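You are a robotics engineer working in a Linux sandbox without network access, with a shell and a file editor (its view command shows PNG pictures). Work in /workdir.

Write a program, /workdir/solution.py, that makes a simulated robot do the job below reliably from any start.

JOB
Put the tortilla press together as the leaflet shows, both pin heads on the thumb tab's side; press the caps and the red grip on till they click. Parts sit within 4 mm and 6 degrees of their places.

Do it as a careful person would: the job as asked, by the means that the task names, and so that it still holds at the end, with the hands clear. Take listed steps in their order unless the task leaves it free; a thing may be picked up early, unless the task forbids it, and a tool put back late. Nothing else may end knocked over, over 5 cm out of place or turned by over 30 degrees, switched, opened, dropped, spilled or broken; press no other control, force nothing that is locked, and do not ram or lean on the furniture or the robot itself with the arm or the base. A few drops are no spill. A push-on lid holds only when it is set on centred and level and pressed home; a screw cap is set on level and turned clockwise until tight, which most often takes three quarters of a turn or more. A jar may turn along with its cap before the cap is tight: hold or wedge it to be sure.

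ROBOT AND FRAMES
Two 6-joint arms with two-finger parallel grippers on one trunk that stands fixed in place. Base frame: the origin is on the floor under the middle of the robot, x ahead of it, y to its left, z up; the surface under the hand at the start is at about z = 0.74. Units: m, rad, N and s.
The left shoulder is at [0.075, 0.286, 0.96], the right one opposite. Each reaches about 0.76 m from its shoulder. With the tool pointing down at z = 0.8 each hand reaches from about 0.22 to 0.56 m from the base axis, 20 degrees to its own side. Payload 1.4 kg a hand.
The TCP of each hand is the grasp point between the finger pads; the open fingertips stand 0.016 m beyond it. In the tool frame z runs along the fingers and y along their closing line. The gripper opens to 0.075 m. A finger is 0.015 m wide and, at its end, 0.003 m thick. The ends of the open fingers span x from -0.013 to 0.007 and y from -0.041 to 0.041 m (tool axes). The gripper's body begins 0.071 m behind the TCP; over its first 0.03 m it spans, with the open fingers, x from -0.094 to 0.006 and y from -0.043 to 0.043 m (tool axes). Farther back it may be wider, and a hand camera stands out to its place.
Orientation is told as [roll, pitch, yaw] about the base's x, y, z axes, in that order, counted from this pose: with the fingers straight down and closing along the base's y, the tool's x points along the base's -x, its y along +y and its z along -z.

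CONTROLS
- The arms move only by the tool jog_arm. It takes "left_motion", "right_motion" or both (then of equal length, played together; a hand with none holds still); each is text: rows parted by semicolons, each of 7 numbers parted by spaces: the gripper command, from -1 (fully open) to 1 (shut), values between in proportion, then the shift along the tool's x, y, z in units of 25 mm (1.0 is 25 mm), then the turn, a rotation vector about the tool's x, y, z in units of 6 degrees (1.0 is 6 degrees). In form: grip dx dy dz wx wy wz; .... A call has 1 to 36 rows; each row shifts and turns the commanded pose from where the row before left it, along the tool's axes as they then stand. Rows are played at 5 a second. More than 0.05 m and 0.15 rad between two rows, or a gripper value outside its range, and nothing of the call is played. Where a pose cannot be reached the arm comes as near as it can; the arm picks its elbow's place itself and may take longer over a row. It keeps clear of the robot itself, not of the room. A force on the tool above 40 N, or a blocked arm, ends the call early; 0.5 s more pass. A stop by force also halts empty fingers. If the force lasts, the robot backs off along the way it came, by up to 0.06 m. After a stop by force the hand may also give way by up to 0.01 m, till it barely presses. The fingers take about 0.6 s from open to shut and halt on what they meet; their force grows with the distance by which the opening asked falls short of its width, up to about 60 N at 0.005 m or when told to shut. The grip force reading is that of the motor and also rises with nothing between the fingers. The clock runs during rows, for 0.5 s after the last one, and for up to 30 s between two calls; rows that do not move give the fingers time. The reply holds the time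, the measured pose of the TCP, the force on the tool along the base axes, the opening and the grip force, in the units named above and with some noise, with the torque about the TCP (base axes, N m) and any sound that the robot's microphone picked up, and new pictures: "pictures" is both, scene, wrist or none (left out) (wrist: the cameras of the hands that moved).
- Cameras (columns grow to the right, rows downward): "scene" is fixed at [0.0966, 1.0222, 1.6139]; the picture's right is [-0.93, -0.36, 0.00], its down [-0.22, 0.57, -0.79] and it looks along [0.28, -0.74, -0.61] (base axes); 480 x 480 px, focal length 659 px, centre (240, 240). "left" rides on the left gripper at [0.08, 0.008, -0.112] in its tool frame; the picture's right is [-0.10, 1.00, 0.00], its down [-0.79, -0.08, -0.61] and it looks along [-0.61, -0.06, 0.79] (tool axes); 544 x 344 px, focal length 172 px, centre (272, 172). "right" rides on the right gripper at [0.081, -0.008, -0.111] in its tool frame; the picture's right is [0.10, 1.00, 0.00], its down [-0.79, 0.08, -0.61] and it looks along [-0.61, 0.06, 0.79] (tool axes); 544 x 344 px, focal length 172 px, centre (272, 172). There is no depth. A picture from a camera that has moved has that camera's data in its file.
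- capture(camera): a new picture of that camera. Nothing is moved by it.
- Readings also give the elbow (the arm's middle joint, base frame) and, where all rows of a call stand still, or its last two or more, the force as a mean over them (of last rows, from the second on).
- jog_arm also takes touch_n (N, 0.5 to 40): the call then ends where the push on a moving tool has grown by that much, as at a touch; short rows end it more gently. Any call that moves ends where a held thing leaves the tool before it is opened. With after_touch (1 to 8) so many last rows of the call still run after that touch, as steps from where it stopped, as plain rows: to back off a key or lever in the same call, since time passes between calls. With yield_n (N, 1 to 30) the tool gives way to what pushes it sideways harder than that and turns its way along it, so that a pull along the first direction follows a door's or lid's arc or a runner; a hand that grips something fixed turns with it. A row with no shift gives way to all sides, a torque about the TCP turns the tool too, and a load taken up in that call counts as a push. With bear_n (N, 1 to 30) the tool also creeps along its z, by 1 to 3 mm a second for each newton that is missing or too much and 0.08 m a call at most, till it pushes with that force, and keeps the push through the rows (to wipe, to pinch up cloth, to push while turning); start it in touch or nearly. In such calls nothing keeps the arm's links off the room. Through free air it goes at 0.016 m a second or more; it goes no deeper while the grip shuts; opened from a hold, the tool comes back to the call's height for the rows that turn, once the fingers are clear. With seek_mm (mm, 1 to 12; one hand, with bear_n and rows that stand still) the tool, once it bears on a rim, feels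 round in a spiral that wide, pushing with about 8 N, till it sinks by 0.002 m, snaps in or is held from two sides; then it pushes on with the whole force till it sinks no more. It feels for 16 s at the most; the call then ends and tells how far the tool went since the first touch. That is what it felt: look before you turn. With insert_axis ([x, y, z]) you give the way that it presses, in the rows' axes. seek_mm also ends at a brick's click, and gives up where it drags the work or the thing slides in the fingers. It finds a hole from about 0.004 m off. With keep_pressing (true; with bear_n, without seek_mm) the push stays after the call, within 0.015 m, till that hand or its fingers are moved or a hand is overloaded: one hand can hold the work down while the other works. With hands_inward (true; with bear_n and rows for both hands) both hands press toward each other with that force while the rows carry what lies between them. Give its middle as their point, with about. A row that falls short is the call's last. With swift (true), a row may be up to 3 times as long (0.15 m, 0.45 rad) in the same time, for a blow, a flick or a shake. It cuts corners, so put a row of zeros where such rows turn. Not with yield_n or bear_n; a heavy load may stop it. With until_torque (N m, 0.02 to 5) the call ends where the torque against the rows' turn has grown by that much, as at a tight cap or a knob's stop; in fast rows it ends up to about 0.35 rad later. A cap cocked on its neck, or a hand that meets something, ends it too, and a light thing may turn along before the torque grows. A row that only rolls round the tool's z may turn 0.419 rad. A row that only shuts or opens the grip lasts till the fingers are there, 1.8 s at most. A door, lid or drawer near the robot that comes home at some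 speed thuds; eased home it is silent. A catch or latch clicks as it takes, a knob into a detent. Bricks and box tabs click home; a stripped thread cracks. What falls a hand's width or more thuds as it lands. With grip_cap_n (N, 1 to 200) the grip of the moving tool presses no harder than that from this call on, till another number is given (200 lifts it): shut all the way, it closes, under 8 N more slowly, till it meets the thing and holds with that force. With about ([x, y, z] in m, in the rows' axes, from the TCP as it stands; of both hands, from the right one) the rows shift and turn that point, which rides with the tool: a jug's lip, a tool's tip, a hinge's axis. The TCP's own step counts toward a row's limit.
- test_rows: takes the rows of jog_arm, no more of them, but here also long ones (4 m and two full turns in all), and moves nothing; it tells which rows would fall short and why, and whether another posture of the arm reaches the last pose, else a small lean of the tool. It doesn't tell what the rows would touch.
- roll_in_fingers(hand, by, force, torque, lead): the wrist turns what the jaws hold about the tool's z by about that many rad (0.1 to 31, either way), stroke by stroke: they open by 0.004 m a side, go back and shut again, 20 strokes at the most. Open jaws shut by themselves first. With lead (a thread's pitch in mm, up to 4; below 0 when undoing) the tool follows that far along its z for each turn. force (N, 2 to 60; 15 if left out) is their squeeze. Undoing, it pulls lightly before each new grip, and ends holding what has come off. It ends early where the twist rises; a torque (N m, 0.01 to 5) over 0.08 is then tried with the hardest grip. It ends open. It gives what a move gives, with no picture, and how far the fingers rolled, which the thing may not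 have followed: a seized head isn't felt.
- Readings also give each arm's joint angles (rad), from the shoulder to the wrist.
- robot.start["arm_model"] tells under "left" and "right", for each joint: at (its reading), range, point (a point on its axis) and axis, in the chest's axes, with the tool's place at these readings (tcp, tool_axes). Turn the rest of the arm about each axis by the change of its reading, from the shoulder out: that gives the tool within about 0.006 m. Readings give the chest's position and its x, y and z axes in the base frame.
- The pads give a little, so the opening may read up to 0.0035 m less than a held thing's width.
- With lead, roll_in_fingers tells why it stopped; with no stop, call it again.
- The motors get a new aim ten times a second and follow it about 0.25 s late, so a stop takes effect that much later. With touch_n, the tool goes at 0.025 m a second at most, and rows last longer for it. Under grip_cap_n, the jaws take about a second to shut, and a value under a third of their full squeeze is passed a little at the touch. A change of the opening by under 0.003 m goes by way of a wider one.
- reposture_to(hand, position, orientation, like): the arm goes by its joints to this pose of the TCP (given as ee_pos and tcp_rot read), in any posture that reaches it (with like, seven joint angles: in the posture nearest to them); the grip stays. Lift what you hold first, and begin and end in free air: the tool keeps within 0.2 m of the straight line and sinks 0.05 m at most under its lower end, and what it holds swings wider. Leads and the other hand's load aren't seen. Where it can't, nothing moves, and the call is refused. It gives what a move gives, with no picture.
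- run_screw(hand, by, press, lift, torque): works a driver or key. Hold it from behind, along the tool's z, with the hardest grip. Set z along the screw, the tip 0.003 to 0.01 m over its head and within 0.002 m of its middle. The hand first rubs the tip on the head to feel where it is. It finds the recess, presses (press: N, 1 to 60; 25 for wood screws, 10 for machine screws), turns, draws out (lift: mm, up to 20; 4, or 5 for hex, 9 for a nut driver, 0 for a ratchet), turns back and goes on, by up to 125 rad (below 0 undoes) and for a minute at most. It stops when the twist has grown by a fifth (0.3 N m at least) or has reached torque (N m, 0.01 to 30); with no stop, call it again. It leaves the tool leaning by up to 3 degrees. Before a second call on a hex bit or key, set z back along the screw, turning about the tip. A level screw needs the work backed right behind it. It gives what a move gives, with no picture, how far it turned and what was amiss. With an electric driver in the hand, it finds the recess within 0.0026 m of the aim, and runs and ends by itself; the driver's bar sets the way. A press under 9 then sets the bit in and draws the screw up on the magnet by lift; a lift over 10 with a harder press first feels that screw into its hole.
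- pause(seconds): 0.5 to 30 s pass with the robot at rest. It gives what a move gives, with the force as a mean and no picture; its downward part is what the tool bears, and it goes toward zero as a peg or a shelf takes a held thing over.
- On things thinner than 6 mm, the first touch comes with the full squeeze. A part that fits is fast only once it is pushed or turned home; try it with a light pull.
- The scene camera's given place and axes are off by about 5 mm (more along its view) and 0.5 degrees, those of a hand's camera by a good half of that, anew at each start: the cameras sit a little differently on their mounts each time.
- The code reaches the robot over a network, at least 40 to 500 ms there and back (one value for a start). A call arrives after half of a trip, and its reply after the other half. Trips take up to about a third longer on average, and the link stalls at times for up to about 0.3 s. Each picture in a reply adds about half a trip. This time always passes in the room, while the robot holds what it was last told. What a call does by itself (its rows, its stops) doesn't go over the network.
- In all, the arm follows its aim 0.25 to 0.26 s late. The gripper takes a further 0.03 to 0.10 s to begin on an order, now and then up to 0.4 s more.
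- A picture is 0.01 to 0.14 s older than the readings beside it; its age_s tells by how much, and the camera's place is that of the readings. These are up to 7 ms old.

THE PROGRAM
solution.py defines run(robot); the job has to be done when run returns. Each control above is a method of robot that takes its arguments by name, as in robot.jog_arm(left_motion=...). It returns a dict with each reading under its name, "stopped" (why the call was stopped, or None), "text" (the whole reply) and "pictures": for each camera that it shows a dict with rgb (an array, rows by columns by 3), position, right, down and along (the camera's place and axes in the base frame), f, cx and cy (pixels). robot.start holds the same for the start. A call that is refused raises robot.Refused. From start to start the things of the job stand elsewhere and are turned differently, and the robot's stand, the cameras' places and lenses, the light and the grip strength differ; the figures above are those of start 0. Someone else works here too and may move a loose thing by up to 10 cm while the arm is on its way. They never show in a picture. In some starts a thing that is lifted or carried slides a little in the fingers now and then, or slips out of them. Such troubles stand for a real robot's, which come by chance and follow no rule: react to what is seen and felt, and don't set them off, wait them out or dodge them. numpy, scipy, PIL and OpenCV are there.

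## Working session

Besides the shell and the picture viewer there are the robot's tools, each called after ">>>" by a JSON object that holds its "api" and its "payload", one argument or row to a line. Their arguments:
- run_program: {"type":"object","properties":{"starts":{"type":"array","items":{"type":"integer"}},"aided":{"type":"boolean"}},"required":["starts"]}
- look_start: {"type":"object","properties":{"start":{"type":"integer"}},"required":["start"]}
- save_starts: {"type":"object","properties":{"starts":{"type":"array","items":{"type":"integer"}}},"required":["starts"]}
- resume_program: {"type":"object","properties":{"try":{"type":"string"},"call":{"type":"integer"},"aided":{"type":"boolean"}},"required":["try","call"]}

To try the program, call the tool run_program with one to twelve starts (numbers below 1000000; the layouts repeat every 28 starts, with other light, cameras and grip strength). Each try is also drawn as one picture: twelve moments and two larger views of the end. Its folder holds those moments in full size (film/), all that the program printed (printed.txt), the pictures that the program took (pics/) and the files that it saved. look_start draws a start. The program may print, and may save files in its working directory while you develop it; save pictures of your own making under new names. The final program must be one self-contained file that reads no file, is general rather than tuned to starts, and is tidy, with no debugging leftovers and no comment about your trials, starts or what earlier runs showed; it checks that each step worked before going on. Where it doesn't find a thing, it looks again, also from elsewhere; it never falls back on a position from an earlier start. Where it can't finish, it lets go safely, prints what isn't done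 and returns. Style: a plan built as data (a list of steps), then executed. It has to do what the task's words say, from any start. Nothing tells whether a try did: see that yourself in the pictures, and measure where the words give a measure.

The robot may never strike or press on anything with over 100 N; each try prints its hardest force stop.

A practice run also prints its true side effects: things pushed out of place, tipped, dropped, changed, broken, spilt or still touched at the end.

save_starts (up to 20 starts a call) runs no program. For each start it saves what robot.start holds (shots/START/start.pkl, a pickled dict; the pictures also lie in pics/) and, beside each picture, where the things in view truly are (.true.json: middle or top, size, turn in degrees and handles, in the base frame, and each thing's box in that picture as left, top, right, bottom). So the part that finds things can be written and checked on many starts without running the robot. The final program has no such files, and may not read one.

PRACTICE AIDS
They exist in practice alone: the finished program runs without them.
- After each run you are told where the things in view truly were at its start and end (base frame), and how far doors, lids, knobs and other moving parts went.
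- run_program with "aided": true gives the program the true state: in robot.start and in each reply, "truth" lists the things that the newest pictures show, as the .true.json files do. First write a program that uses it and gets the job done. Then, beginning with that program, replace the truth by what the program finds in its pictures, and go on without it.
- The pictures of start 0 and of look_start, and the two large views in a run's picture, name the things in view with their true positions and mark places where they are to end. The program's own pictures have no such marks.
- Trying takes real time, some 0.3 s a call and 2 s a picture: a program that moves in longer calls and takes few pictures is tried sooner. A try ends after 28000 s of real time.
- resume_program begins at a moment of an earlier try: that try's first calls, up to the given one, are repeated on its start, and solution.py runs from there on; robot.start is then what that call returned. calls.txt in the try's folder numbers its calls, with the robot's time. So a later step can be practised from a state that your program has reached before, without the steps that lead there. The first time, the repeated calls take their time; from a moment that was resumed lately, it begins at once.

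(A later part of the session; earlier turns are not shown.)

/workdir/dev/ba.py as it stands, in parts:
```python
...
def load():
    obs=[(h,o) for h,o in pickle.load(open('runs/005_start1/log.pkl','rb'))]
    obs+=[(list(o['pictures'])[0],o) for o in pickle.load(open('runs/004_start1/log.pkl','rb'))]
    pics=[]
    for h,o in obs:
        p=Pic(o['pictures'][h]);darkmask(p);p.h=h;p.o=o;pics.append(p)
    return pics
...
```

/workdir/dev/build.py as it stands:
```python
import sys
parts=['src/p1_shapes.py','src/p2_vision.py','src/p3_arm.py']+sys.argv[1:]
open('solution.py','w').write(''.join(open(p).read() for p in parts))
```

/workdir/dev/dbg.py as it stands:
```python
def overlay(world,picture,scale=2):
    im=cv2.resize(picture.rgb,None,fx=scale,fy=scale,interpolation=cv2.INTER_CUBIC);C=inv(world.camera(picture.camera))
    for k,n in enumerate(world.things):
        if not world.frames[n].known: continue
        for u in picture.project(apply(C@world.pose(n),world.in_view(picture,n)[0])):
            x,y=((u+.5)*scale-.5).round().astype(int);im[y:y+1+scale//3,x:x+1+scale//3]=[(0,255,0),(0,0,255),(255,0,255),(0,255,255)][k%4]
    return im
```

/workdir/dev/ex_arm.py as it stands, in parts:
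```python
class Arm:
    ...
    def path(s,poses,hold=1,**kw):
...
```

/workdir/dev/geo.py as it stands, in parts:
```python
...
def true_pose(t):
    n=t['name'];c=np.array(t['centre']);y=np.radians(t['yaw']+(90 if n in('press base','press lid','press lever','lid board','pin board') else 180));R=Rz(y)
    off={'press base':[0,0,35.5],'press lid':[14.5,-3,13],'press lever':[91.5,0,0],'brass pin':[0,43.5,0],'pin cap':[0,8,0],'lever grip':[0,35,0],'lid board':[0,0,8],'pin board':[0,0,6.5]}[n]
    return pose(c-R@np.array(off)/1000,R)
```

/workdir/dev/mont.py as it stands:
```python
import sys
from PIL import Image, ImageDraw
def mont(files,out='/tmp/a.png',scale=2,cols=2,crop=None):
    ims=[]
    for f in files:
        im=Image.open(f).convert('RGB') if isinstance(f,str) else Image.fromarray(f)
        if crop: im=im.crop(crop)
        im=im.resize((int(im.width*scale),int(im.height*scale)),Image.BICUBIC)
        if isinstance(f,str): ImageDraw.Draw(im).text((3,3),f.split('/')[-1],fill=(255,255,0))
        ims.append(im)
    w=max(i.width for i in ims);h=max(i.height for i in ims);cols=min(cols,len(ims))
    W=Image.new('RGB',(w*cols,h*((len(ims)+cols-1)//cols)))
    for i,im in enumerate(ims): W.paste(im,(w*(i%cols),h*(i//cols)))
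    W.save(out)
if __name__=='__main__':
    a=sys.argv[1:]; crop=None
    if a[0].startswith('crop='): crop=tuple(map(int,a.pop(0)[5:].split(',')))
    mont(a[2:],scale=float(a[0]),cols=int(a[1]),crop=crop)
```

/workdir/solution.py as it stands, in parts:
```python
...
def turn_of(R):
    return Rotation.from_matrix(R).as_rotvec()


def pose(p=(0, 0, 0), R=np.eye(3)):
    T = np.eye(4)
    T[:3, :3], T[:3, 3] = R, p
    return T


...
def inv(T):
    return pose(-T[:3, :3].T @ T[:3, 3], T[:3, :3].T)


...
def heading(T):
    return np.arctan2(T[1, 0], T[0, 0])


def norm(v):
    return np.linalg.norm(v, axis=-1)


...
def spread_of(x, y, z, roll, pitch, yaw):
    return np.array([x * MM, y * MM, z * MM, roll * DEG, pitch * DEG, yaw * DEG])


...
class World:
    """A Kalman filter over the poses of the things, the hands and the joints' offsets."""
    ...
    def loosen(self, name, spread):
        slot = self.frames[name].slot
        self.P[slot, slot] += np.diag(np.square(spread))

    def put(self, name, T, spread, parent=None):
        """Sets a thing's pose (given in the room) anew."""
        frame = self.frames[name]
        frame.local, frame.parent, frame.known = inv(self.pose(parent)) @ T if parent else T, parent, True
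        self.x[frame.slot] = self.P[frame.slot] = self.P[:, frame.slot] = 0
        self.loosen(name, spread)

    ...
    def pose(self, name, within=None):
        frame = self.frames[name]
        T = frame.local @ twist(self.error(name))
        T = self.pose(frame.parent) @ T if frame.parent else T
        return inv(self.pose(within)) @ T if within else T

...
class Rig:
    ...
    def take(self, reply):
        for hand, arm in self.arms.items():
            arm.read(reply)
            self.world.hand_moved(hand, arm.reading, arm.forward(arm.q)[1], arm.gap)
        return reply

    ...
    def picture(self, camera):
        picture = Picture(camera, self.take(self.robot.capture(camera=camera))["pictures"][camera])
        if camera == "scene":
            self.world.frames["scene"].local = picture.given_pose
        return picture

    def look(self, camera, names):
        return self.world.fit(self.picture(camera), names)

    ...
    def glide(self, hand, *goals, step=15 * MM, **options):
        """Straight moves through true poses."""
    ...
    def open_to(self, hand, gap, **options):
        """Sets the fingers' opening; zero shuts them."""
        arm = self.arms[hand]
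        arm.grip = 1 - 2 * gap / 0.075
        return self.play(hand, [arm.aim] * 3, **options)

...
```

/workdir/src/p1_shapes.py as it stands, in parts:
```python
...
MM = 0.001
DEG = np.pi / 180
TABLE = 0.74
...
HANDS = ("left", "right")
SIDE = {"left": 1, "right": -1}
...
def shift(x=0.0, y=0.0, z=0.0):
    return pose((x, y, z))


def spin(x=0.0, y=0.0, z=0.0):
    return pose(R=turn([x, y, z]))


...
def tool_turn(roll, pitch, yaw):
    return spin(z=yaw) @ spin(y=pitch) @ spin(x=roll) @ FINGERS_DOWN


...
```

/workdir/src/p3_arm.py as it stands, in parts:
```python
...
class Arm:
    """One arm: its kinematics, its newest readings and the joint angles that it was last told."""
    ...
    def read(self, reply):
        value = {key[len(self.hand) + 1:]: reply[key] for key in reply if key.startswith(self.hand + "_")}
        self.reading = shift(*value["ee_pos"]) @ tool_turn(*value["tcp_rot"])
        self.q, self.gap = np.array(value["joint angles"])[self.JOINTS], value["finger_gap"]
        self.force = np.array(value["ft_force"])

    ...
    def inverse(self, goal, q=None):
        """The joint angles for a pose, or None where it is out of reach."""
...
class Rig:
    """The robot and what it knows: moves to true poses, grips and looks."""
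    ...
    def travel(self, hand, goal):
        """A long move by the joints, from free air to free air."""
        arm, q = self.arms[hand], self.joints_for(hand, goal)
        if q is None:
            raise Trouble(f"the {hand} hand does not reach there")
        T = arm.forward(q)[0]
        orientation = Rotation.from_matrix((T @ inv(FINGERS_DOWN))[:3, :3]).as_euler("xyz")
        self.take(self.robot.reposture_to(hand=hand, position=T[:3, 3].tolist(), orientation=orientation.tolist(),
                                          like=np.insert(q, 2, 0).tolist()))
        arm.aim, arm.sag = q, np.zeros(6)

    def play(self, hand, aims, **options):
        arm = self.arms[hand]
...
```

View /tmp/a.png

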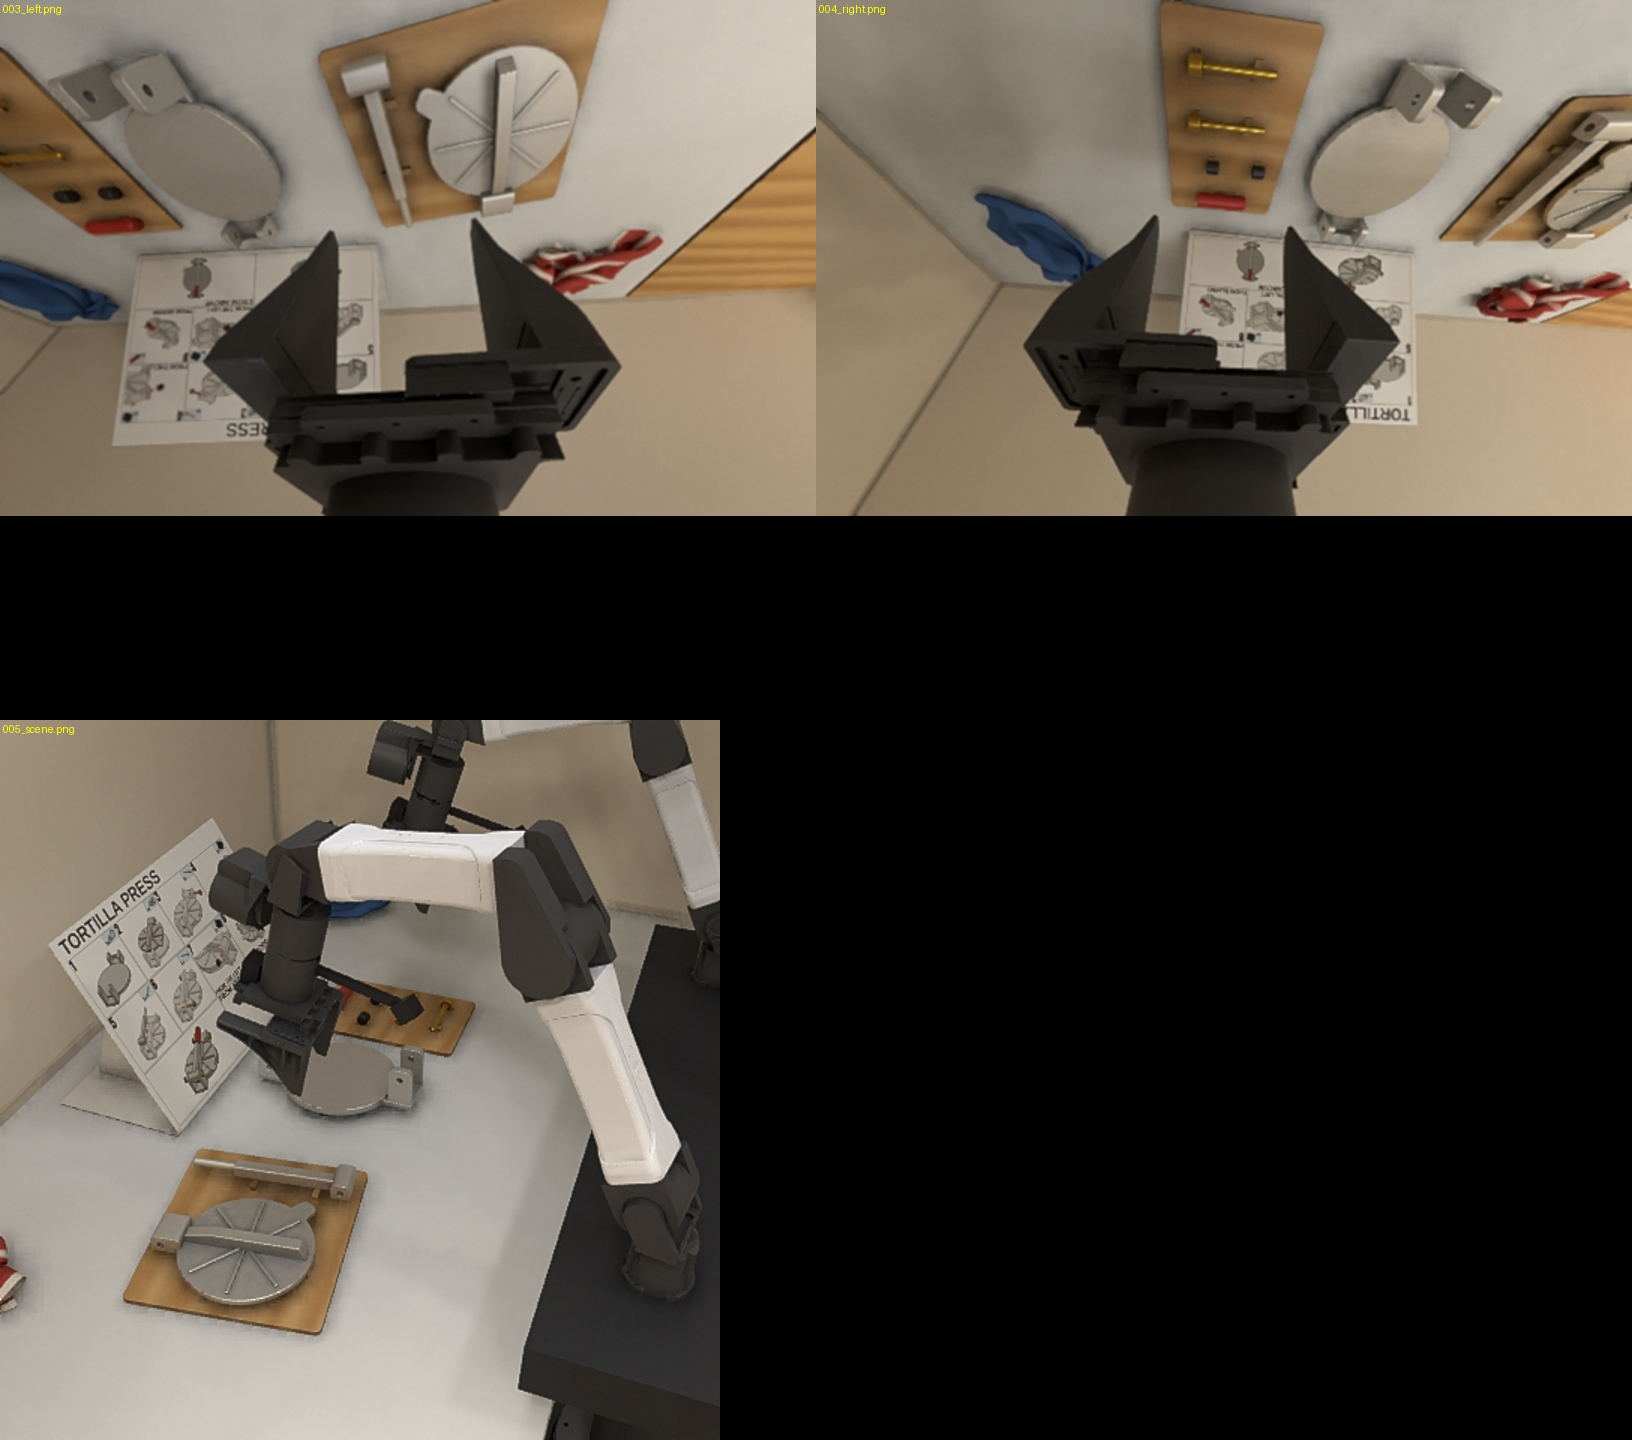

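```bash
cd /workdir && python3 - <<'E'
s=open('src/p3_arm.py').read()
s=s.replace('''        arm.aim, arm.sag = q, np.zeros(6)
''','''        arm.aim, arm.sag = q, np.zeros(6)
        self.play(hand, [q] * 2)
''')
open('src/p3_arm.py','w').write(s)
E
cat > dev/e2.py <<'E'

import pickle,os
np.set_printoptions(linewidth=200,suppress=True,precision=1)
def tp(x,y,z,r,p,w): return shift(x,y,z)@tool_turn(r*DEG,p*DEG,w*DEG)
def run(robot):
    g=Rig(robot,{});log=[robot.start]
    for h in HANDS:
        g.travel(h,tp(0.49,0.22*SIDE[h],0.96,0,-15,0));a=g.arms[h];print(h,(a.aim-a.q)*1000,end='')
    for c in ('left','right','scene'):
        log.append(robot.capture(camera=c))
    pickle.dump(log,open('log.pkl','wb'))
E
python3 dev/build.py dev/e2.py
```

```text
(no output)
```

>>> {"api": "run_program", "payload": {
  "starts": [2,4,7,10,12,14,17,20,24,26]
}}

```text
start 2: the program ran to its end; ended at 5 s after 7 calls; force stops 0; side effects: none; picture: runs/011_start2/film.png
truly, at the start (base frame, m): press base middle [0.509, 0.019, 0.775], turned -107.0 degrees; press lid middle [0.531, 0.329, 0.769], turned -89.0 degrees; press lever middle [0.523, 0.206, 0.767], turned -89.0 degrees; brass pin middle [0.45, -0.209, 0.757], turned -180.0 degrees; brass pin middle [0.505, -0.209, 0.757], turned -180.0 degrees; lever grip middle [0.612, -0.205, 0.759], turned -180.0 degrees; pin cap middle [0.559, -0.162, 0.757], turned 180.0 degrees; pin cap middle [0.559, -0.222, 0.757], turned 180.0 degrees; lid board middle [0.522, 0.291, 0.748], turned -89.0 degrees; pin board middle [0.525, -0.205, 0.746], turned -90.0 degrees
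truly, at the end (base frame, m): press base middle [0.509, 0.019, 0.775], turned -107.0 degrees; press lid middle [0.531, 0.329, 0.769], turned -89.0 degrees; press lever middle [0.523, 0.206, 0.767], turned -89.0 degrees; brass pin middle [0.45, -0.209, 0.757], turned -180.0 degrees; brass pin middle [0.505, -0.209, 0.757], turned -180.0 degrees; lever grip middle [0.612, -0.205, 0.759], turned -180.0 degrees; pin cap middle [0.559, -0.162, 0.757], turned 180.0 degrees; pin cap middle [0.559, -0.222, 0.757], turned 180.0 degrees; pin board middle [0.525, -0.205, 0.746], turned -90.0 degrees; lid board middle [0.522, 0.291, 0.748], turned -89.0 degrees; tortilla press leaflet middle [0.784, 0.012, 0.873], turned -90.0 degrees
left [  4.8  17.7 -14.8 -13.8   5.2 -10. ]right [-5.4 16.5 -9.6 -6.8 12.3 10.1]

start 4: the program ran to its end; ended at 5 s after 7 calls; force stops 0; side effects: none; picture: runs/011_start4/film.png
truly, at the start (base frame, m): press base middle [0.538, 0.056, 0.775], turned -78.0 degrees; press lid middle [0.549, 0.381, 0.769], turned -96.0 degrees; press lever middle [0.525, 0.261, 0.767], turned -96.0 degrees; brass pin middle [0.436, -0.165, 0.757], turned -178.0 degrees; brass pin middle [0.491, -0.163, 0.757], turned -178.0 degrees; lever grip middle [0.598, -0.155, 0.759], turned -178.0 degrees; pin cap middle [0.544, -0.114, 0.757], turned -178.0 degrees; pin cap middle [0.546, -0.174, 0.757], turned -178.0 degrees; pin board middle [0.511, -0.158, 0.746], turned -88.0 degrees; lid board middle [0.535, 0.345, 0.748], turned -96.0 degrees
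truly, at the end (base frame, m): press base middle [0.538, 0.056, 0.775], turned -78.0 degrees; press lid middle [0.549, 0.381, 0.769], turned -96.0 degrees; press lever middle [0.525, 0.261, 0.767], turned -96.0 degrees; brass pin middle [0.436, -0.165, 0.757], turned -178.0 degrees; brass pin middle [0.491, -0.163, 0.757], turned -178.0 degrees; lever grip middle [0.598, -0.155, 0.759], turned -178.0 degrees; pin cap middle [0.544, -0.114, 0.757], turned -178.0 degrees; pin cap middle [0.546, -0.174, 0.757], turned -178.0 degrees; pin board middle [0.511, -0.158, 0.746], turned -88.0 degrees; lid board middle [0.535, 0.345, 0.748], turned -96.0 degrees; tortilla press leaflet middle [0.805, 0.045, 0.873], turned -92.0 degrees; blue napkin middle [0.771, -0.447, 0.756], its own corners [[0.82, -0.431, 0.741], [0.792, -0.359, 0.757], [0.704, -0.521, 0.743], [0.81, -0.528, 0.742]], 29% lying open
left [  6.4  10.2 -19.6  -6.   10.9  -9.3]right [  4.2   7.8 -15.8  -9.3   5.1  -9.9]

start 7: the program ran to its end; ended at 6 s after 7 calls; force stops 0; side effects: none; picture: runs/011_start7/film.png
truly, at the start (base frame, m): press base middle [0.499, 0.025, 0.775], turned -86.0 degrees; press lid middle [0.526, 0.339, 0.769], turned -86.0 degrees; press lever middle [0.526, 0.216, 0.767], turned -86.0 degrees; brass pin middle [0.45, -0.209, 0.757], turned -180.0 degrees; brass pin middle [0.505, -0.209, 0.757], turned -180.0 degrees; lever grip middle [0.612, -0.205, 0.759], turned -180.0 degrees; pin cap middle [0.559, -0.162, 0.757], turned 180.0 degrees; pin cap middle [0.559, -0.222, 0.757], turned 180.0 degrees; lid board middle [0.52, 0.301, 0.748], turned -86.0 degrees; pin board middle [0.525, -0.205, 0.746], turned -90.0 degrees
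truly, at the end (base frame, m): press base middle [0.499, 0.025, 0.775], turned -86.0 degrees; press lid middle [0.526, 0.339, 0.769], turned -86.0 degrees; press lever middle [0.526, 0.216, 0.767], turned -86.0 degrees; brass pin middle [0.45, -0.209, 0.757], turned -180.0 degrees; brass pin middle [0.505, -0.209, 0.757], turned -180.0 degrees; lever grip middle [0.612, -0.205, 0.759], turned -180.0 degrees; pin cap middle [0.559, -0.162, 0.757], turned 180.0 degrees; pin cap middle [0.559, -0.222, 0.757], turned 180.0 degrees; pin board middle [0.525, -0.205, 0.746], turned -90.0 degrees; lid board middle [0.52, 0.301, 0.748], turned -86.0 degrees; tortilla press leaflet middle [0.804, 0.061, 0.873], turned -94.0 degrees
left [  6.3  19.5 -19.  -11.8   4.8  -4.9]right [ -5.7  18.4 -18.1  -6.9  11.7  10.2]

start 10: the program ran to its end; ended at 5 s after 7 calls; force stops 0; side effects: none; picture: runs/011_start10/film.png
truly, at the start (base frame, m): press base middle [0.517, 0.026, 0.775], turned -92.0 degrees; press lid middle [0.533, 0.342, 0.769], turned -86.0 degrees; press lever middle [0.532, 0.219, 0.767], turned -86.0 degrees; brass pin middle [0.443, -0.216, 0.757], turned -176.0 degrees; brass pin middle [0.498, -0.213, 0.757], turned -176.0 degrees; lever grip middle [0.605, -0.202, 0.759], turned -177.0 degrees; pin cap middle [0.55, -0.162, 0.757], turned -177.0 degrees; pin cap middle [0.553, -0.222, 0.757], turned -177.0 degrees; lid board middle [0.526, 0.304, 0.748], turned -86.0 degrees
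truly, at the end (base frame, m): press base middle [0.517, 0.026, 0.775], turned -92.0 degrees; press lid middle [0.533, 0.342, 0.769], turned -86.0 degrees; press lever middle [0.532, 0.219, 0.767], turned -86.0 degrees; brass pin middle [0.443, -0.216, 0.757], turned -176.0 degrees; brass pin middle [0.498, -0.213, 0.757], turned -176.0 degrees; lever grip middle [0.605, -0.202, 0.759], turned -177.0 degrees; pin cap middle [0.55, -0.162, 0.757], turned -177.0 degrees; pin cap middle [0.553, -0.222, 0.757], turned -177.0 degrees; pin board middle [0.518, -0.207, 0.746], turned -87.0 degrees; lid board middle [0.526, 0.304, 0.748], turned -86.0 degrees; tortilla press leaflet middle [0.784, -0.021, 0.873], turned -92.0 degrees
left [  6.1  14.9 -24.7  -8.2   7.6 -10. ]right [ -6.1  17.8 -14.6 -13.3   7.4   9.4]

start 12: the program ran to its end; ended at 6 s after 7 calls; force stops 0; side effects: none; picture: runs/011_start12/film.png
truly, at the start (base frame, m): press base middle [0.522, -0.031, 0.775], turned -103.0 degrees; press lid middle [0.536, 0.276, 0.769], turned -91.0 degrees; press lever middle [0.525, 0.154, 0.767], turned -91.0 degrees; brass pin middle [0.45, -0.259, 0.757], turned -180.0 degrees; brass pin middle [0.505, -0.259, 0.757], turned -180.0 degrees; lever grip middle [0.612, -0.255, 0.759], turned -180.0 degrees; pin cap middle [0.559, -0.212, 0.757], turned 180.0 degrees; pin cap middle [0.559, -0.272, 0.757], turned 180.0 degrees; lid board middle [0.526, 0.239, 0.748], turned -91.0 degrees; pin board middle [0.525, -0.255, 0.746], turned -90.0 degrees
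truly, at the end (base frame, m): press base middle [0.522, -0.031, 0.775], turned -103.0 degrees; press lid middle [0.536, 0.276, 0.769], turned -91.0 degrees; press lever middle [0.525, 0.154, 0.767], turned -91.0 degrees; brass pin middle [0.45, -0.259, 0.757], turned -180.0 degrees; brass pin middle [0.505, -0.259, 0.757], turned -180.0 degrees; lever grip middle [0.612, -0.255, 0.759], turned -180.0 degrees; pin cap middle [0.559, -0.212, 0.757], turned 180.0 degrees; pin cap middle [0.559, -0.272, 0.757], turned 180.0 degrees; lid board middle [0.526, 0.239, 0.748], turned -91.0 degrees; pin board middle [0.525, -0.255, 0.746], turned -90.0 degrees; tortilla press leaflet middle [0.788, -0.068, 0.873], turned -95.0 degrees; red dish towel middle [0.785, 0.472, 0.76], its own corners [[0.714, 0.439, 0.741], [0.842, 0.403, 0.742], [0.902, 0.547, 0.741], [0.692, 0.543, 0.742]], 30% lying open
left [  8.1  10.7 -11.2 -17.9  -1.7  -7. ]right [ -3.4  17.9 -12.9   7.7   8.1  10.1]

start 14: the program ran to its end; ended at 6 s after 7 calls; force stops 0; side effects: none; picture: runs/011_start14/film.png
truly, at the start (base frame, m): press base middle [0.517, 0.016, 0.775], turned -92.0 degrees; press lid middle [0.55, 0.316, 0.769], turned -91.0 degrees; press lever middle [0.537, 0.194, 0.767], turned -91.0 degrees; brass pin middle [0.45, -0.209, 0.757], turned -180.0 degrees; brass pin middle [0.505, -0.209, 0.757], turned -180.0 degrees; lever grip middle [0.612, -0.205, 0.759], turned -180.0 degrees; pin cap middle [0.559, -0.162, 0.757], turned 180.0 degrees; pin cap middle [0.559, -0.222, 0.757], turned 180.0 degrees; lid board middle [0.539, 0.279, 0.748], turned -91.0 degrees; pin board middle [0.525, -0.205, 0.746], turned -90.0 degrees
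truly, at the end (base frame, m): press base middle [0.517, 0.016, 0.775], turned -92.0 degrees; press lid middle [0.55, 0.316, 0.769], turned -91.0 degrees; press lever middle [0.537, 0.194, 0.767], turned -91.0 degrees; brass pin middle [0.45, -0.209, 0.757], turned -180.0 degrees; brass pin middle [0.505, -0.209, 0.757], turned -180.0 degrees; lever grip middle [0.612, -0.205, 0.759], turned -180.0 degrees; pin cap middle [0.559, -0.162, 0.757], turned 180.0 degrees; pin cap middle [0.559, -0.222, 0.757], turned 180.0 degrees; pin board middle [0.525, -0.205, 0.746], turned -90.0 degrees; lid board middle [0.539, 0.279, 0.748], turned -91.0 degrees; tortilla press leaflet middle [0.814, 0.043, 0.873], turned -90.0 degrees
left [  4.4  13.9  -9.2 -12.7  -0.  -11.1]right [ -5.8  11.1 -11.6 -11.1   7.1   7. ]

start 17: the program ran to its end; ended at 6 s after 7 calls; force stops 0; side effects: none; picture: runs/011_start17/film.png
truly, at the start (base frame, m): press base middle [0.528, 0.101, 0.775], turned -109.0 degrees; press lid middle [0.532, 0.425, 0.769], turned -90.0 degrees; press lever middle [0.522, 0.303, 0.767], turned -90.0 degrees; brass pin middle [0.45, -0.109, 0.757], turned -180.0 degrees; brass pin middle [0.505, -0.109, 0.757], turned -180.0 degrees; lever grip middle [0.612, -0.105, 0.759], turned -180.0 degrees; pin cap middle [0.559, -0.062, 0.757], turned 180.0 degrees; pin cap middle [0.559, -0.122, 0.757], turned 180.0 degrees; lid board middle [0.522, 0.388, 0.748], turned -90.0 degrees
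truly, at the end (base frame, m): press base middle [0.528, 0.101, 0.775], turned -109.0 degrees; press lid middle [0.532, 0.425, 0.769], turned -90.0 degrees; press lever middle [0.522, 0.303, 0.767], turned -90.0 degrees; brass pin middle [0.45, -0.109, 0.757], turned -180.0 degrees; brass pin middle [0.505, -0.109, 0.757], turned -180.0 degrees; lever grip middle [0.612, -0.105, 0.759], turned -180.0 degrees; pin cap middle [0.559, -0.062, 0.757], turned 180.0 degrees; pin cap middle [0.559, -0.122, 0.757], turned 180.0 degrees; pin board middle [0.525, -0.105, 0.746], turned -90.0 degrees; lid board middle [0.522, 0.388, 0.748], turned -90.0 degrees; tortilla press leaflet middle [0.796, 0.138, 0.873], turned -86.0 degrees; blue napkin middle [0.771, -0.397, 0.756], its own corners [[0.82, -0.381, 0.741], [0.792, -0.309, 0.757], [0.704, -0.47, 0.743], [0.81, -0.478, 0.742]], 29% lying open
left [ -3.6  19.8 -25.4  -4.7  14.5  -7.9]right [ -5.8  19.1 -19.8  -0.    7.3   9.1]

start 20: the program ran to its end; ended at 7 s after 7 calls; force stops 0; side effects: none; picture: runs/011_start20/film.png
truly, at the start (base frame, m): press base middle [0.527, 0.021, 0.775], turned -99.0 degrees; press lid middle [0.553, 0.342, 0.769], turned -95.0 degrees; press lever middle [0.533, 0.221, 0.767], turned -95.0 degrees; brass pin middle [0.45, -0.209, 0.757], turned -180.0 degrees; brass pin middle [0.505, -0.209, 0.757], turned -180.0 degrees; lever grip middle [0.612, -0.205, 0.759], turned -180.0 degrees; pin cap middle [0.559, -0.162, 0.757], turned 180.0 degrees; pin cap middle [0.559, -0.222, 0.757], turned 180.0 degrees; lid board middle [0.541, 0.306, 0.748], turned -95.0 degrees
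truly, at the end (base frame, m): press base middle [0.527, 0.021, 0.775], turned -99.0 degrees; press lid middle [0.553, 0.342, 0.769], turned -95.0 degrees; press lever middle [0.533, 0.221, 0.767], turned -95.0 degrees; brass pin middle [0.45, -0.209, 0.757], turned -180.0 degrees; brass pin middle [0.505, -0.209, 0.757], turned -180.0 degrees; lever grip middle [0.612, -0.205, 0.759], turned -180.0 degrees; pin cap middle [0.559, -0.162, 0.757], turned 180.0 degrees; pin cap middle [0.559, -0.222, 0.757], turned 180.0 degrees; pin board middle [0.525, -0.205, 0.746], turned -90.0 degrees; lid board middle [0.541, 0.306, 0.748], turned -95.0 degrees; tortilla press leaflet middle [0.79, 0.036, 0.873], turned -92.0 degrees
left [  6.   11.4 -15.5 -14.7   3.1 -12.1]right [ -5.7  18.4 -17.4  -5.8  11.4  14.1]

start 24: the program ran to its end; ended at 5 s after 7 calls; force stops 0; side effects: none; picture: runs/011_start24/film.png
truly, at the start (base frame, m): press base middle [0.496, -0.096, 0.775], turned -92.0 degrees; press lid middle [0.554, 0.224, 0.769], turned -94.0 degrees; press lever middle [0.535, 0.102, 0.767], turned -94.0 degrees; brass pin middle [0.45, -0.309, 0.757], turned -180.0 degrees; brass pin middle [0.505, -0.309, 0.757], turned -180.0 degrees; lever grip middle [0.612, -0.305, 0.759], turned -180.0 degrees; pin cap middle [0.559, -0.262, 0.757], turned 180.0 degrees; pin cap middle [0.559, -0.322, 0.757], turned 180.0 degrees; pin board middle [0.525, -0.305, 0.746], turned -90.0 degrees; lid board middle [0.542, 0.187, 0.748], turned -94.0 degrees
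truly, at the end (base frame, m): press base middle [0.496, -0.096, 0.775], turned -92.0 degrees; press lid middle [0.554, 0.224, 0.769], turned -94.0 degrees; press lever middle [0.535, 0.102, 0.767], turned -94.0 degrees; brass pin middle [0.45, -0.309, 0.757], turned -180.0 degrees; brass pin middle [0.505, -0.309, 0.757], turned -180.0 degrees; lever grip middle [0.612, -0.305, 0.759], turned -180.0 degrees; pin cap middle [0.559, -0.262, 0.757], turned 180.0 degrees; pin cap middle [0.559, -0.322, 0.757], turned 180.0 degrees; lid board middle [0.542, 0.187, 0.748], turned -94.0 degrees; pin board middle [0.525, -0.305, 0.746], turned -90.0 degrees; tortilla press leaflet middle [0.79, -0.079, 0.873], turned -87.0 degrees; red dish towel middle [0.785, 0.422, 0.76], its own corners [[0.714, 0.389, 0.741], [0.842, 0.353, 0.742], [0.902, 0.497, 0.741], [0.692, 0.493, 0.742]], 30% lying open
left [  3.9  18.9 -16.3 -10.1  -4.8  -6.3]right [  6.5  13.7 -15.2 -14.6  12.3   9.3]

start 26: the program ran to its end; ended at 7 s after 7 calls; force stops 0; side effects: none; picture: runs/011_start26/film.png
truly, at the start (base frame, m): press base middle [0.535, -0.006, 0.775], turned -78.0 degrees; press lid middle [0.54, 0.319, 0.769], turned -88.0 degrees; press lever middle [0.533, 0.196, 0.767], turned -88.0 degrees; brass pin middle [0.45, -0.209, 0.757], turned -180.0 degrees; brass pin middle [0.505, -0.209, 0.757], turned -180.0 degrees; lever grip middle [0.612, -0.205, 0.759], turned -180.0 degrees; pin cap middle [0.559, -0.162, 0.757], turned 180.0 degrees; pin cap middle [0.559, -0.222, 0.757], turned 180.0 degrees; lid board middle [0.531, 0.281, 0.748], turned -88.0 degrees
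truly, at the end (base frame, m): press base middle [0.535, -0.006, 0.775], turned -78.0 degrees; press lid middle [0.54, 0.319, 0.769], turned -88.0 degrees; press lever middle [0.533, 0.196, 0.767], turned -88.0 degrees; brass pin middle [0.45, -0.209, 0.757], turned -180.0 degrees; brass pin middle [0.505, -0.209, 0.757], turned -180.0 degrees; lever grip middle [0.612, -0.205, 0.759], turned -180.0 degrees; pin cap middle [0.559, -0.162, 0.757], turned 180.0 degrees; pin cap middle [0.559, -0.222, 0.757], turned 180.0 degrees; pin board middle [0.525, -0.205, 0.746], turned -90.0 degrees; lid board middle [0.531, 0.281, 0.748], turned -88.0 degrees; tortilla press leaflet middle [0.811, 0.037, 0.873], turned -92.0 degrees
left [  6.   10.4 -15.8 -14.8   0.5  -6.1]right [ -3.9  15.9 -14.4 -11.5  11.2   7.2]
```

```bash
ls /workdir/runs
```

```text
002_start1
004_start1
005_start1
006_start1
007_start1
008_start1
009_start1
010_start0
011_start10
011_start12
011_start14
011_start17
011_start2
011_start20
011_start24
011_start26
011_start4
011_start7
```

```bash
cd /workdir && cat > dev/off.py <<'E'
import sys,pickle,json,time,glob,os; sys.path.insert(0,'/workdir/dev')
from mont import mont
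exec(''.join(open('/workdir/'+p).read() for p in sorted(glob.glob('src/p[1-4]_*.py',root_dir='/workdir')))+open('/workdir/dev/dbg.py').read())
from geo import true_pose
np.set_printoptions(linewidth=200,suppress=True,precision=2)
def tp(x,y,z,r,p,w): return shift(x,y,z)@tool_turn(r*DEG,p*DEG,w*DEG)
E
cat > dev/r1.py <<'E'
exec(open('dev/off.py').read())
st=pickle.load(open('shots/0/start.pkl','rb'));A={h:Arm(st,h) for h in HANDS}
P=[('left',(-97,0,58,0,0,0)),('left',(10,0,45,0,0,0)),('left',(-35,0,55,0,0,0)),
('right',(97,-110,30,0,-20,90)),('right',(97,-40,30,0,-40,90)),('right',(-97,-110,56,0,-20,90)),('right',(-97,-40,56,0,-40,90)),
('left',(97,45,30,0,-40,-90)),('left',(-97,45,56,0,-40,-90)),('left',(0,140,9,0,-40,-90)),('right',(0,140,9,0,0,0)),('right',(170,0,55,0,-10,0)),('right',(90,0,55,0,-10,0))]
for bx,by in ((0.33,0),(0.37,0),(0.37,0.05),(0.42,0)):
    print(bx,by)
    for h,p in P:
        q=A[h].inverse(shift(bx,by,TABLE)@tp(*np.array(p[:3])*MM,*p[3:]))
        print('  ',h,p,q,'' if q is None else np.minimum(q-A[h].low,A[h].high-q).min().round(2))
for h,p in [('right',(0.45,-0.12,0.757,0,-20,90)),('right',(0.505,-0.12,0.757,0,-20,90)),('right',(0.505,-0.33,0.757,0,-20,90)),('right',(0.559,-0.06,0.757,0,0,0)),('right',(0.559,-0.06,0.757,0,-20,0)),('right',(0.612,-0.08,0.759,0,0,90)),('right',(0.612,-0.08,0.759,0,-20,90)),('right',(0.612,-0.08,0.759,20,-20,90)),('right',(0.612,-0.28,0.759,0,-10,90)),('right',(0.612,-0.2,0.759,0,-10,-90)),('left',(0.56,0.1,0.77,0,0,0)),('left',(0.56,0.45,0.77,0,0,0)),('left',(0.56,0.45,0.87,0,0,0))]:
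    print(h,p,A[h].inverse(tp(*p)))
E
python3 dev/r1.py
```

```text
0.33 0
   left (-97, 0, 58, 0, 0, 0) [0.94 0.57 1.84 0.73 1.57 0.94] 0.75
   left (10, 0, 45, 0, 0, 0) [0.75 0.83 1.44 0.87 1.57 0.75] 0.6
   left (-35, 0, 55, 0, 0, 0) [0.82 0.71 1.63 0.81 1.57 0.82] 0.67
   right (97, -110, 30, 0, -20, 90) [ 0.44  0.7   1.73  0.55  1.26 -1.1 ] 0.9
   right (97, -40, 30, 0, -40, 90) [ 0.47  0.72  1.8   0.26  0.96 -0.98] 0.83
   right (-97, -110, 56, 0, -20, 90) [ 0.79  0.13  2.49  0.27  1.33 -0.75] 0.5
   right (-97, -40, 56, 0, -40, 90) [ 0.82  0.18  2.57 -0.17  1.12 -0.62] 0.42
   left (97, 45, 30, 0, -40, -90) [ 0.46  0.71  1.81  0.26  0.96 -1.  ] 0.82
   left (-97, 45, 56, 0, -40, -90) [ 0.81  0.17  2.59 -0.16  1.11 -0.63] 0.41
   left (0, 140, 9, 0, -40, -90) [ 0.31  0.47  2.39  0.03  0.91 -1.17] 0.6
   right (0, 140, 9, 0, 0, 0) None 
   right (170, 0, 55, 0, -10, 0) None 
   right (90, 0, 55, 0, -10, 0) [0.68 0.92 1.21 0.87 1.68 0.67] 0.6
0.37 0
   left (-97, 0, 58, 0, 0, 0) [0.86 0.65 1.71 0.78 1.57 0.86] 0.69
   left (10, 0, 45, 0, 0, 0) [0.69 0.95 1.21 0.98 1.57 0.69] 0.5
   left (-35, 0, 55, 0, 0, 0) [0.75 0.8  1.45 0.89 1.57 0.75] 0.59
   right (97, -110, 30, 0, -20, 90) [ 0.4   0.82  1.51  0.67  1.25 -1.14] 0.81
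   right (97, -40, 30, 0, -40, 90) [ 0.43  0.83  1.58  0.4   0.95 -1.03] 0.81
   right (-97, -110, 56, 0, -20, 90) [ 0.69  0.23  2.36  0.32  1.3  -0.85] 0.63
   right (-97, -40, 56, 0, -40, 90) [ 0.72  0.27  2.44 -0.08  1.07 -0.72] 0.55
   left (97, 45, 30, 0, -40, -90) [ 0.42  0.83  1.59  0.4   0.94 -1.04] 0.81
   left (-97, 45, 56, 0, -40, -90) [ 0.71  0.26  2.45 -0.07  1.06 -0.73] 0.54
   left (0, 140, 9, 0, -40, -90) [ 0.27  0.56  2.21  0.15  0.9  -1.22] 0.77
   right (0, 140, 9, 0, 0, 0) None 
   right (170, 0, 55, 0, -10, 0) None 
   right (90, 0, 55, 0, -10, 0) [0.63 1.08 0.91 1.01 1.67 0.62] 0.46
0.37 0.05
   left (-97, 0, 58, 0, 0, 0) [0.77 0.54 1.9  0.7  1.57 0.77] 0.77
   left (10, 0, 45, 0, 0, 0) [0.6  0.83 1.44 0.87 1.57 0.6 ] 0.6
   left (-35, 0, 55, 0, 0, 0) [0.66 0.69 1.65 0.8  1.57 0.66] 0.68
   right (97, -110, 30, 0, -20, 90) [ 0.5   0.89  1.38  0.7   1.27 -1.04] 0.78
   right (97, -40, 30, 0, -40, 90) [ 0.53  0.9   1.46  0.39  0.98 -0.92] 0.85
   right (-97, -110, 56, 0, -20, 90) [ 0.81  0.33  2.23  0.33  1.33 -0.73] 0.77
   right (-97, -40, 56, 0, -40, 90) [ 0.84  0.37  2.3  -0.09  1.13 -0.6 ] 0.69
   left (97, 45, 30, 0, -40, -90) [ 0.31  0.78  1.66  0.44  0.91 -1.17] 0.78
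   left (-97, 45, 56, 0, -40, -90) [ 0.55  0.18  2.55 -0.    0.99 -0.89] 0.45
   left (0, 140, 9, 0, -40, -90) [ 0.12  0.56  2.21  0.28  0.88 -1.42] 0.58
   right (0, 140, 9, 0, 0, 0) None 
   right (170, 0, 55, 0, -10, 0) None 
   right (90, 0, 55, 0, -10, 0) None 
0.42 0
   left (-97, 0, 58, 0, 0, 0) [0.77 0.77 1.5  0.87 1.57 0.77] 0.6
   left (10, 0, 45, 0, 0, 0) [0.63 1.16 0.8  1.17 1.57 0.63] 0.3
   left (-35, 0, 55, 0, 0, 0) [0.68 0.96 1.17 1.02 1.57 0.68] 0.46
   right (97, -110, 30, 0, -20, 90) [ 0.36  1.    1.16  0.85  1.25 -1.19] 0.63
   right (97, -40, 30, 0, -40, 90) [ 0.39  1.    1.24  0.59  0.93 -1.08] 0.8
   right (-97, -110, 56, 0, -20, 90) [ 0.59  0.36  2.18  0.41  1.28 -0.96] 0.82
   right (-97, -40, 56, 0, -40, 90) [ 0.62  0.39  2.25  0.05  1.02 -0.82] 0.74
   left (97, 45, 30, 0, -40, -90) [ 0.38  1.    1.25  0.59  0.93 -1.09] 0.8
   left (-97, 45, 56, 0, -40, -90) [ 0.6   0.38  2.26  0.05  1.01 -0.84] 0.73
   left (0, 140, 9, 0, -40, -90) [ 0.24  0.68  1.96  0.3   0.9  -1.27] 0.73
   right (0, 140, 9, 0, 0, 0) None 
   right (170, 0, 55, 0, -10, 0) None 
   right (90, 0, 55, 0, -10, 0) None 
right (0.45, -0.12, 0.757, 0, -20, 90) [ 0.4   0.78  1.64  0.58  1.25 -1.15]
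right (0.505, -0.12, 0.757, 0, -20, 90) [ 0.35  0.97  1.29  0.76  1.24 -1.2 ]
right (0.505, -0.33, 0.757, 0, -20, 90) [-0.1   0.91  1.4   0.87  1.22 -1.68]
right (0.559, -0.06, 0.757, 0, 0, 0) None
right (0.559, -0.06, 0.757, 0, -20, 0) [0.46 1.23 0.77 0.82 1.72 0.44]
right (0.612, -0.08, 0.759, 0, 0, 90) None
right (0.612, -0.08, 0.759, 0, -20, 90) None
right (0.612, -0.08, 0.759, 20, -20, 90) None
right (0.612, -0.28, 0.759, 0, -10, 90) None
right (0.612, -0.2, 0.759, 0, -10, -90) None
left (0.56, 0.1, 0.77, 0, 0, 0) None
left (0.56, 0.45, 0.77, 0, 0, 0) None
left (0.56, 0.45, 0.87, 0, 0, 0) None
```

```bash
cd /workdir && cat > dev/r1.py <<'E'
exec(open('dev/off.py').read())
st=pickle.load(open('shots/0/start.pkl','rb'));A={h:Arm(st,h) for h in HANDS}
def elbow(h,T):
    q=A[h].inverse(T);return '  - ' if q is None else '%.2f'%q[2]
print('grip: rows y, cols lean 0..40, pitch 0/-20')
for y in (-0.08,-0.18,-0.28,-0.33):
  for pitch in (0,-20):
    print(y,pitch,[elbow('right',shift(0.612,y,0.766)@spin(y=-l*DEG)@tool_turn(0,pitch*DEG,90*DEG)) for l in range(0,41,5)])
print('cap ends')
for y in (-0.06,-0.16,-0.32): print(y,[elbow('right',tp(0.559,y,0.763,0,-l,0)) for l in range(0,41,5)])
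print('cap sides')
for y in (-0.06,-0.16,-0.32): print(y,[elbow('right',shift(0.559,y,0.766)@spin(y=-l*DEG)@tool_turn(0,-20*DEG,90*DEG)) for l in range(0,41,5)])
print('lid')
for y in (0.1,0.3,0.45): print(y,[elbow('left',tp(0.56,y,0.78,0,-l,0)) for l in range(0,41,5)])
print('grip on')
for x in (0.48,0.50,0.54): print(x,[elbow('right',tp(x,0.02,0.795,0,-l,0)) for l in range(0,41,5)])
print('park cap')
for x,y in ((0.33,0.14),(0.25,0.12),(0.35,-0.12)): print(x,[elbow('right',tp(x,y,0.756,0,-l,0)) for l in range(0,41,5)],elbow('left',tp(x,y,0.756,0,-40,-90)))
E
python3 dev/r1.py
```

```text
grip: rows y, cols lean 0..40, pitch 0/-20
-0.08 0 ['  - ', '  - ', '  - ', '  - ', '  - ', '0.71', '0.94', '1.10', '1.23']
-0.08 -20 ['  - ', '  - ', '  - ', '0.71', '0.96', '1.14', '1.29', '1.41', '1.51']
-0.18 0 ['  - ', '  - ', '  - ', '0.77', '1.01', '1.19', '1.33', '1.45', '1.56']
-0.18 -20 ['  - ', '  - ', '0.79', '1.03', '1.22', '1.37', '1.50', '1.61', '1.71']
-0.28 0 ['  - ', '  - ', '0.80', '1.04', '1.22', '1.37', '1.50', '1.62', '1.71']
-0.28 -20 ['  - ', '0.46', '0.86', '1.09', '1.27', '1.42', '1.55', '1.66', '1.76']
-0.33 0 ['  - ', '0.45', '0.85', '1.08', '1.26', '1.40', '1.53', '1.64', '1.74']
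-0.33 -20 ['  - ', '  - ', '0.80', '1.05', '1.23', '1.39', '1.52', '1.64', '1.74']
cap ends
-0.06 ['  - ', '  - ', '  - ', '  - ', '0.76', '1.00', '1.17', '1.32', '1.44']
-0.16 ['  - ', '  - ', '0.71', '0.98', '1.17', '1.34', '1.48', '1.60', '1.71']
-0.32 ['  - ', '0.67', '0.96', '1.16', '1.34', '1.48', '1.62', '1.74', '1.84']
cap sides
-0.06 ['  - ', '0.76', '1.00', '1.17', '1.32', '1.45', '1.56', '1.66', '1.74']
-0.16 ['0.87', '1.10', '1.27', '1.42', '1.56', '1.67', '1.78', '1.87', '1.96']
-0.32 ['0.94', '1.15', '1.32', '1.47', '1.61', '1.73', '1.84', '1.94', '2.02']
lid
0.1 ['  - ', '  - ', '  - ', '0.67', '0.94', '1.14', '1.30', '1.44', '1.56']
0.3 ['  - ', '0.62', '0.93', '1.14', '1.32', '1.47', '1.60', '1.72', '1.83']
0.45 ['  - ', '  - ', '0.60', '0.91', '1.12', '1.29', '1.44', '1.57', '1.68']
grip on
0.48 ['  - ', '  - ', '  - ', '0.77', '0.98', '1.14', '1.28', '1.40', '1.50']
0.5 ['  - ', '  - ', '  - ', '0.42', '0.79', '0.99', '1.16', '1.29', '1.41']
0.54 ['  - ', '  - ', '  - ', '  - ', '  - ', '0.53', '0.84', '1.03', '1.18']
park cap
0.33 ['  - ', '0.55', '0.77', '0.91', '1.03', '1.13', '1.21', '1.29', '1.35'] 2.39
0.25 ['1.16', '1.24', '1.32', '1.38', '1.44', '1.49', '1.53', '1.57', '1.61'] 2.71
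0.35 ['1.83', '1.93', '2.02', '2.11', '2.19', '2.27', '2.35', '2.43', '2.49'] 1.66
```

```bash
cd /workdir && cat > dev/hook.py <<'E'


import pickle,os,json,sys,time
np.set_printoptions(linewidth=220,suppress=True,precision=1)
exec(open('/workdir/dev/dbg.py').read())
LOG=open('dev.txt','w',buffering=1)
def say(*a): print(*a,file=LOG)
def show(T): return '%s %s'%(T[:3,3]*1000,np.degrees(Rotation.from_matrix(T[:3,:3]).as_euler('xyz')))
class Counted:
    def __init__(s,robot,n=0): s.r=robot;s.start=robot.start;s.Refused=robot.Refused;s.n=n;s.truth=None
    def __getattr__(s,k):
        def f(**kw):
            s.n+=1;o=getattr(s.r,k)(**kw);s.last=o
            if k!='capture':
                hs=[h for h in HANDS if h+'_motion' in kw or kw.get('hand')==h]
                extra=[l for l in o['text'].split('\n') if not l.startswith(('time_s','left_','right_','chest','left joints','right joints'))]
                say(s.n,k[:4],*['%s p%s gap %.1f F%s'%(h[0],np.array(o[h+'_ee_pos'])*1000,o[h+'_finger_gap']*1000,o[h+'_ft_force']) for h in hs],{a:b for a,b in kw.items() if a not in('left_motion','right_motion','pictures','hand','position','orientation','like')} or '',*extra)
            elif o.get('truth'): s.truth=o['truth']
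            return o
        return f
_fit=World.fit
def fit(self,picture,names):
    r=_fit(self,picture,names)
    if not getattr(self,'quiet',0):
        say('  ',CUR[0].n,'look',picture.camera,' | '.join('%s %.2f %s'%(n,q,show(self.pose(n,self.frames[n].parent))) for n,q in r.items()))
        os.makedirs('ov',exist_ok=True);cv2.imwrite('ov/%03d_%s.jpg'%(CUR[0].n,picture.camera),overlay(self,picture)[:,:,::-1],[1,92])
    return r
World.fit=fit
CUR=[None]
def save(g,tag):
    w=g.world
    d=dict(n=g.robot.n,frames={k:(f.local,f.parent,f.known) for k,f in w.frames.items()},x=w.x,P=w.P,mount=w.mount,arms={h:a.__dict__ for h,a in g.arms.items()},
           job={k:v for k,v in g.__dict__.items() if k not in('robot','world','arms')},start=START[0])
    pickle.dump(d,open('state_%s.pkl'%tag,'wb'));say('== saved',tag,'call',g.robot.n)
START=[None]
def begin(robot,make,resume=None):
    if not resume:
        START[0]=robot.start;CUR[0]=Counted(robot);return make(CUR[0])
    d=pickle.load(open(resume,'rb'));c=CUR[0]=Counted(robot,d['n']);now=robot.start;c.start=START[0]=d['start'];g=make(c);w=g.world
    for k,(a,b,e) in d['frames'].items(): f=w.frames[k];f.local,f.parent,f.known=a,b,e
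    w.x,w.P,w.mount=d['x'],d['P'],d['mount'];g.__dict__.update(d['job'])
    for h in HANDS: g.arms[h].__dict__.update(d['arms'][h])
    g.take(now);return g
E
cat > dev/ex.py <<'E'

THINGS={'base':'base','lid':'lid','lever':'lever','lid board':'lid board','pin board':'pin board','pin1':'pin','pin2':'pin','cap1':'cap','cap2':'cap','grip':'grip'}
def tp(x,y,z,r=0,p=0,w=0): return shift(x*MM,y*MM,z*MM)@tool_turn(r*DEG,p*DEG,w*DEG)
def mm(x=0,y=0,z=0): return shift(x*MM,y*MM,z*MM)
def level(T): return shift(*T[:3,3])@spin(z=heading(T))
def seed(g,start):
    sys.path.insert(0,'/workdir/dev');from geo import true_pose
    tr=json.load(open(f'/workdir/shots/{start}/pics/000_scene.true.json'))['things'];by=lambda n:[true_pose(t) for t in tr if t['name']==n]
    for n,T in zip(THINGS,by('press base')+by('press lid')+by('press lever')+by('lid board')+by('pin board')+by('brass pin')+by('pin cap')+by('lever grip')):
        g.world.put(n,T,spread_of(3,3,.3,.1,.1,2) if n in('base','lid board','pin board') else spread_of(3,3,.7,.5,.5,2))
def servo(g,hand,goal,looks,tol=1.0,tries=4,w=(1,1,1),**kw):
    for k in range(tries):
        g.glide(hand,goal(),**kw)
        for c,n in looks: g.look(c,n)
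        e=(g.world.pose(hand)[:3,3]-goal()[:3,3])*1000;a=turn_of(g.world.pose(hand)[:3,:3]@goal()[:3,:3].T)/DEG
        say('   servo',e,a)
        if norm(e*w)<tol and norm(a)<1.5*tol: return True
def attach(g,hand,name,sp=(1.5,1.5,1.5,1.5,2,1.5)): g.world.put(name,g.world.pose(name),spread_of(*sp),hand)
def carry_goal(g,hand,name,T): return T@inv(g.world.pose(name,hand))
E
cat > dev/e3.py <<'E'

def run(robot):
    g=begin(robot,lambda r:Rig(r,THINGS));w=g.world;seed(g,0);P=w.pose
    for h in HANDS: g.travel(h,tp(490,220*SIDE[h],960,0,-15,0))
    g.look('left',['base','lid','lever','lid board']);g.look('right',['base','pin board','pin1','pin2','cap1','cap2','grip'])
    g.travel('right',tp(330,-270,930,0,-15,30))
    G=tp(-97,0,64,0,-15,0)
    g.travel('left',mm(z=70)@P('base')@G);g.look('left',['base'])
    servo(g,'left',lambda:mm(z=35)@P('base')@G,[('left',['base'])],2)
    servo(g,'left',lambda:P('base')@G,[('left',['base'])],3,1)
    g.open_to('left',0);attach(g,'left','base');g.look('left',['base'])
    B=P('base');goal=shift(0.33,0,TABLE)
    g.glide('left',carry_goal(g,'left','base',goal),step=0.01)
    w.loosen('base',spread_of(3,3,3,2,3,3));g.look('left',['base']);say('base',show(P('base')))
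    g.open_to('left',0.075);w.put('base',level(mm(z=(TABLE-P('base')[2,3])*1000)@P('base')),spread_of(5,5,.3,.1,.1,3))
    g.glide('left',mm(z=70)@P('left'));g.look('left',['base']);g.look('right',['base'])
    save(g,'base')
    G=tp(8,0,27,0,-15,0)
    g.travel('left',mm(z=100)@P('lid')@G);g.open_to('left',0.036);g.look('left',['lid','lever'])
    servo(g,'left',lambda:mm(z=25)@P('lid')@G,[('left',['lid'])],1.5)
    servo(g,'left',lambda:P('lid')@G,[('left',['lid'])],1.5,3,step=0.008)
    g.open_to('left',0);attach(g,'left','lid');g.look('left',['lid'])
    g.glide('left',mm(z=90)@P('left'),step=0.01);w.loosen('lid',spread_of(1,1,1,1,3,1));g.look('left',['lid','lever']);say('lid',show(P('lid')))
    g.look('scene',['lid','base','lever'])
    save(g,'lidup')
E
python3 dev/build.py dev/hook.py dev/ex.py dev/e3.py
```

```text
(no output)
```

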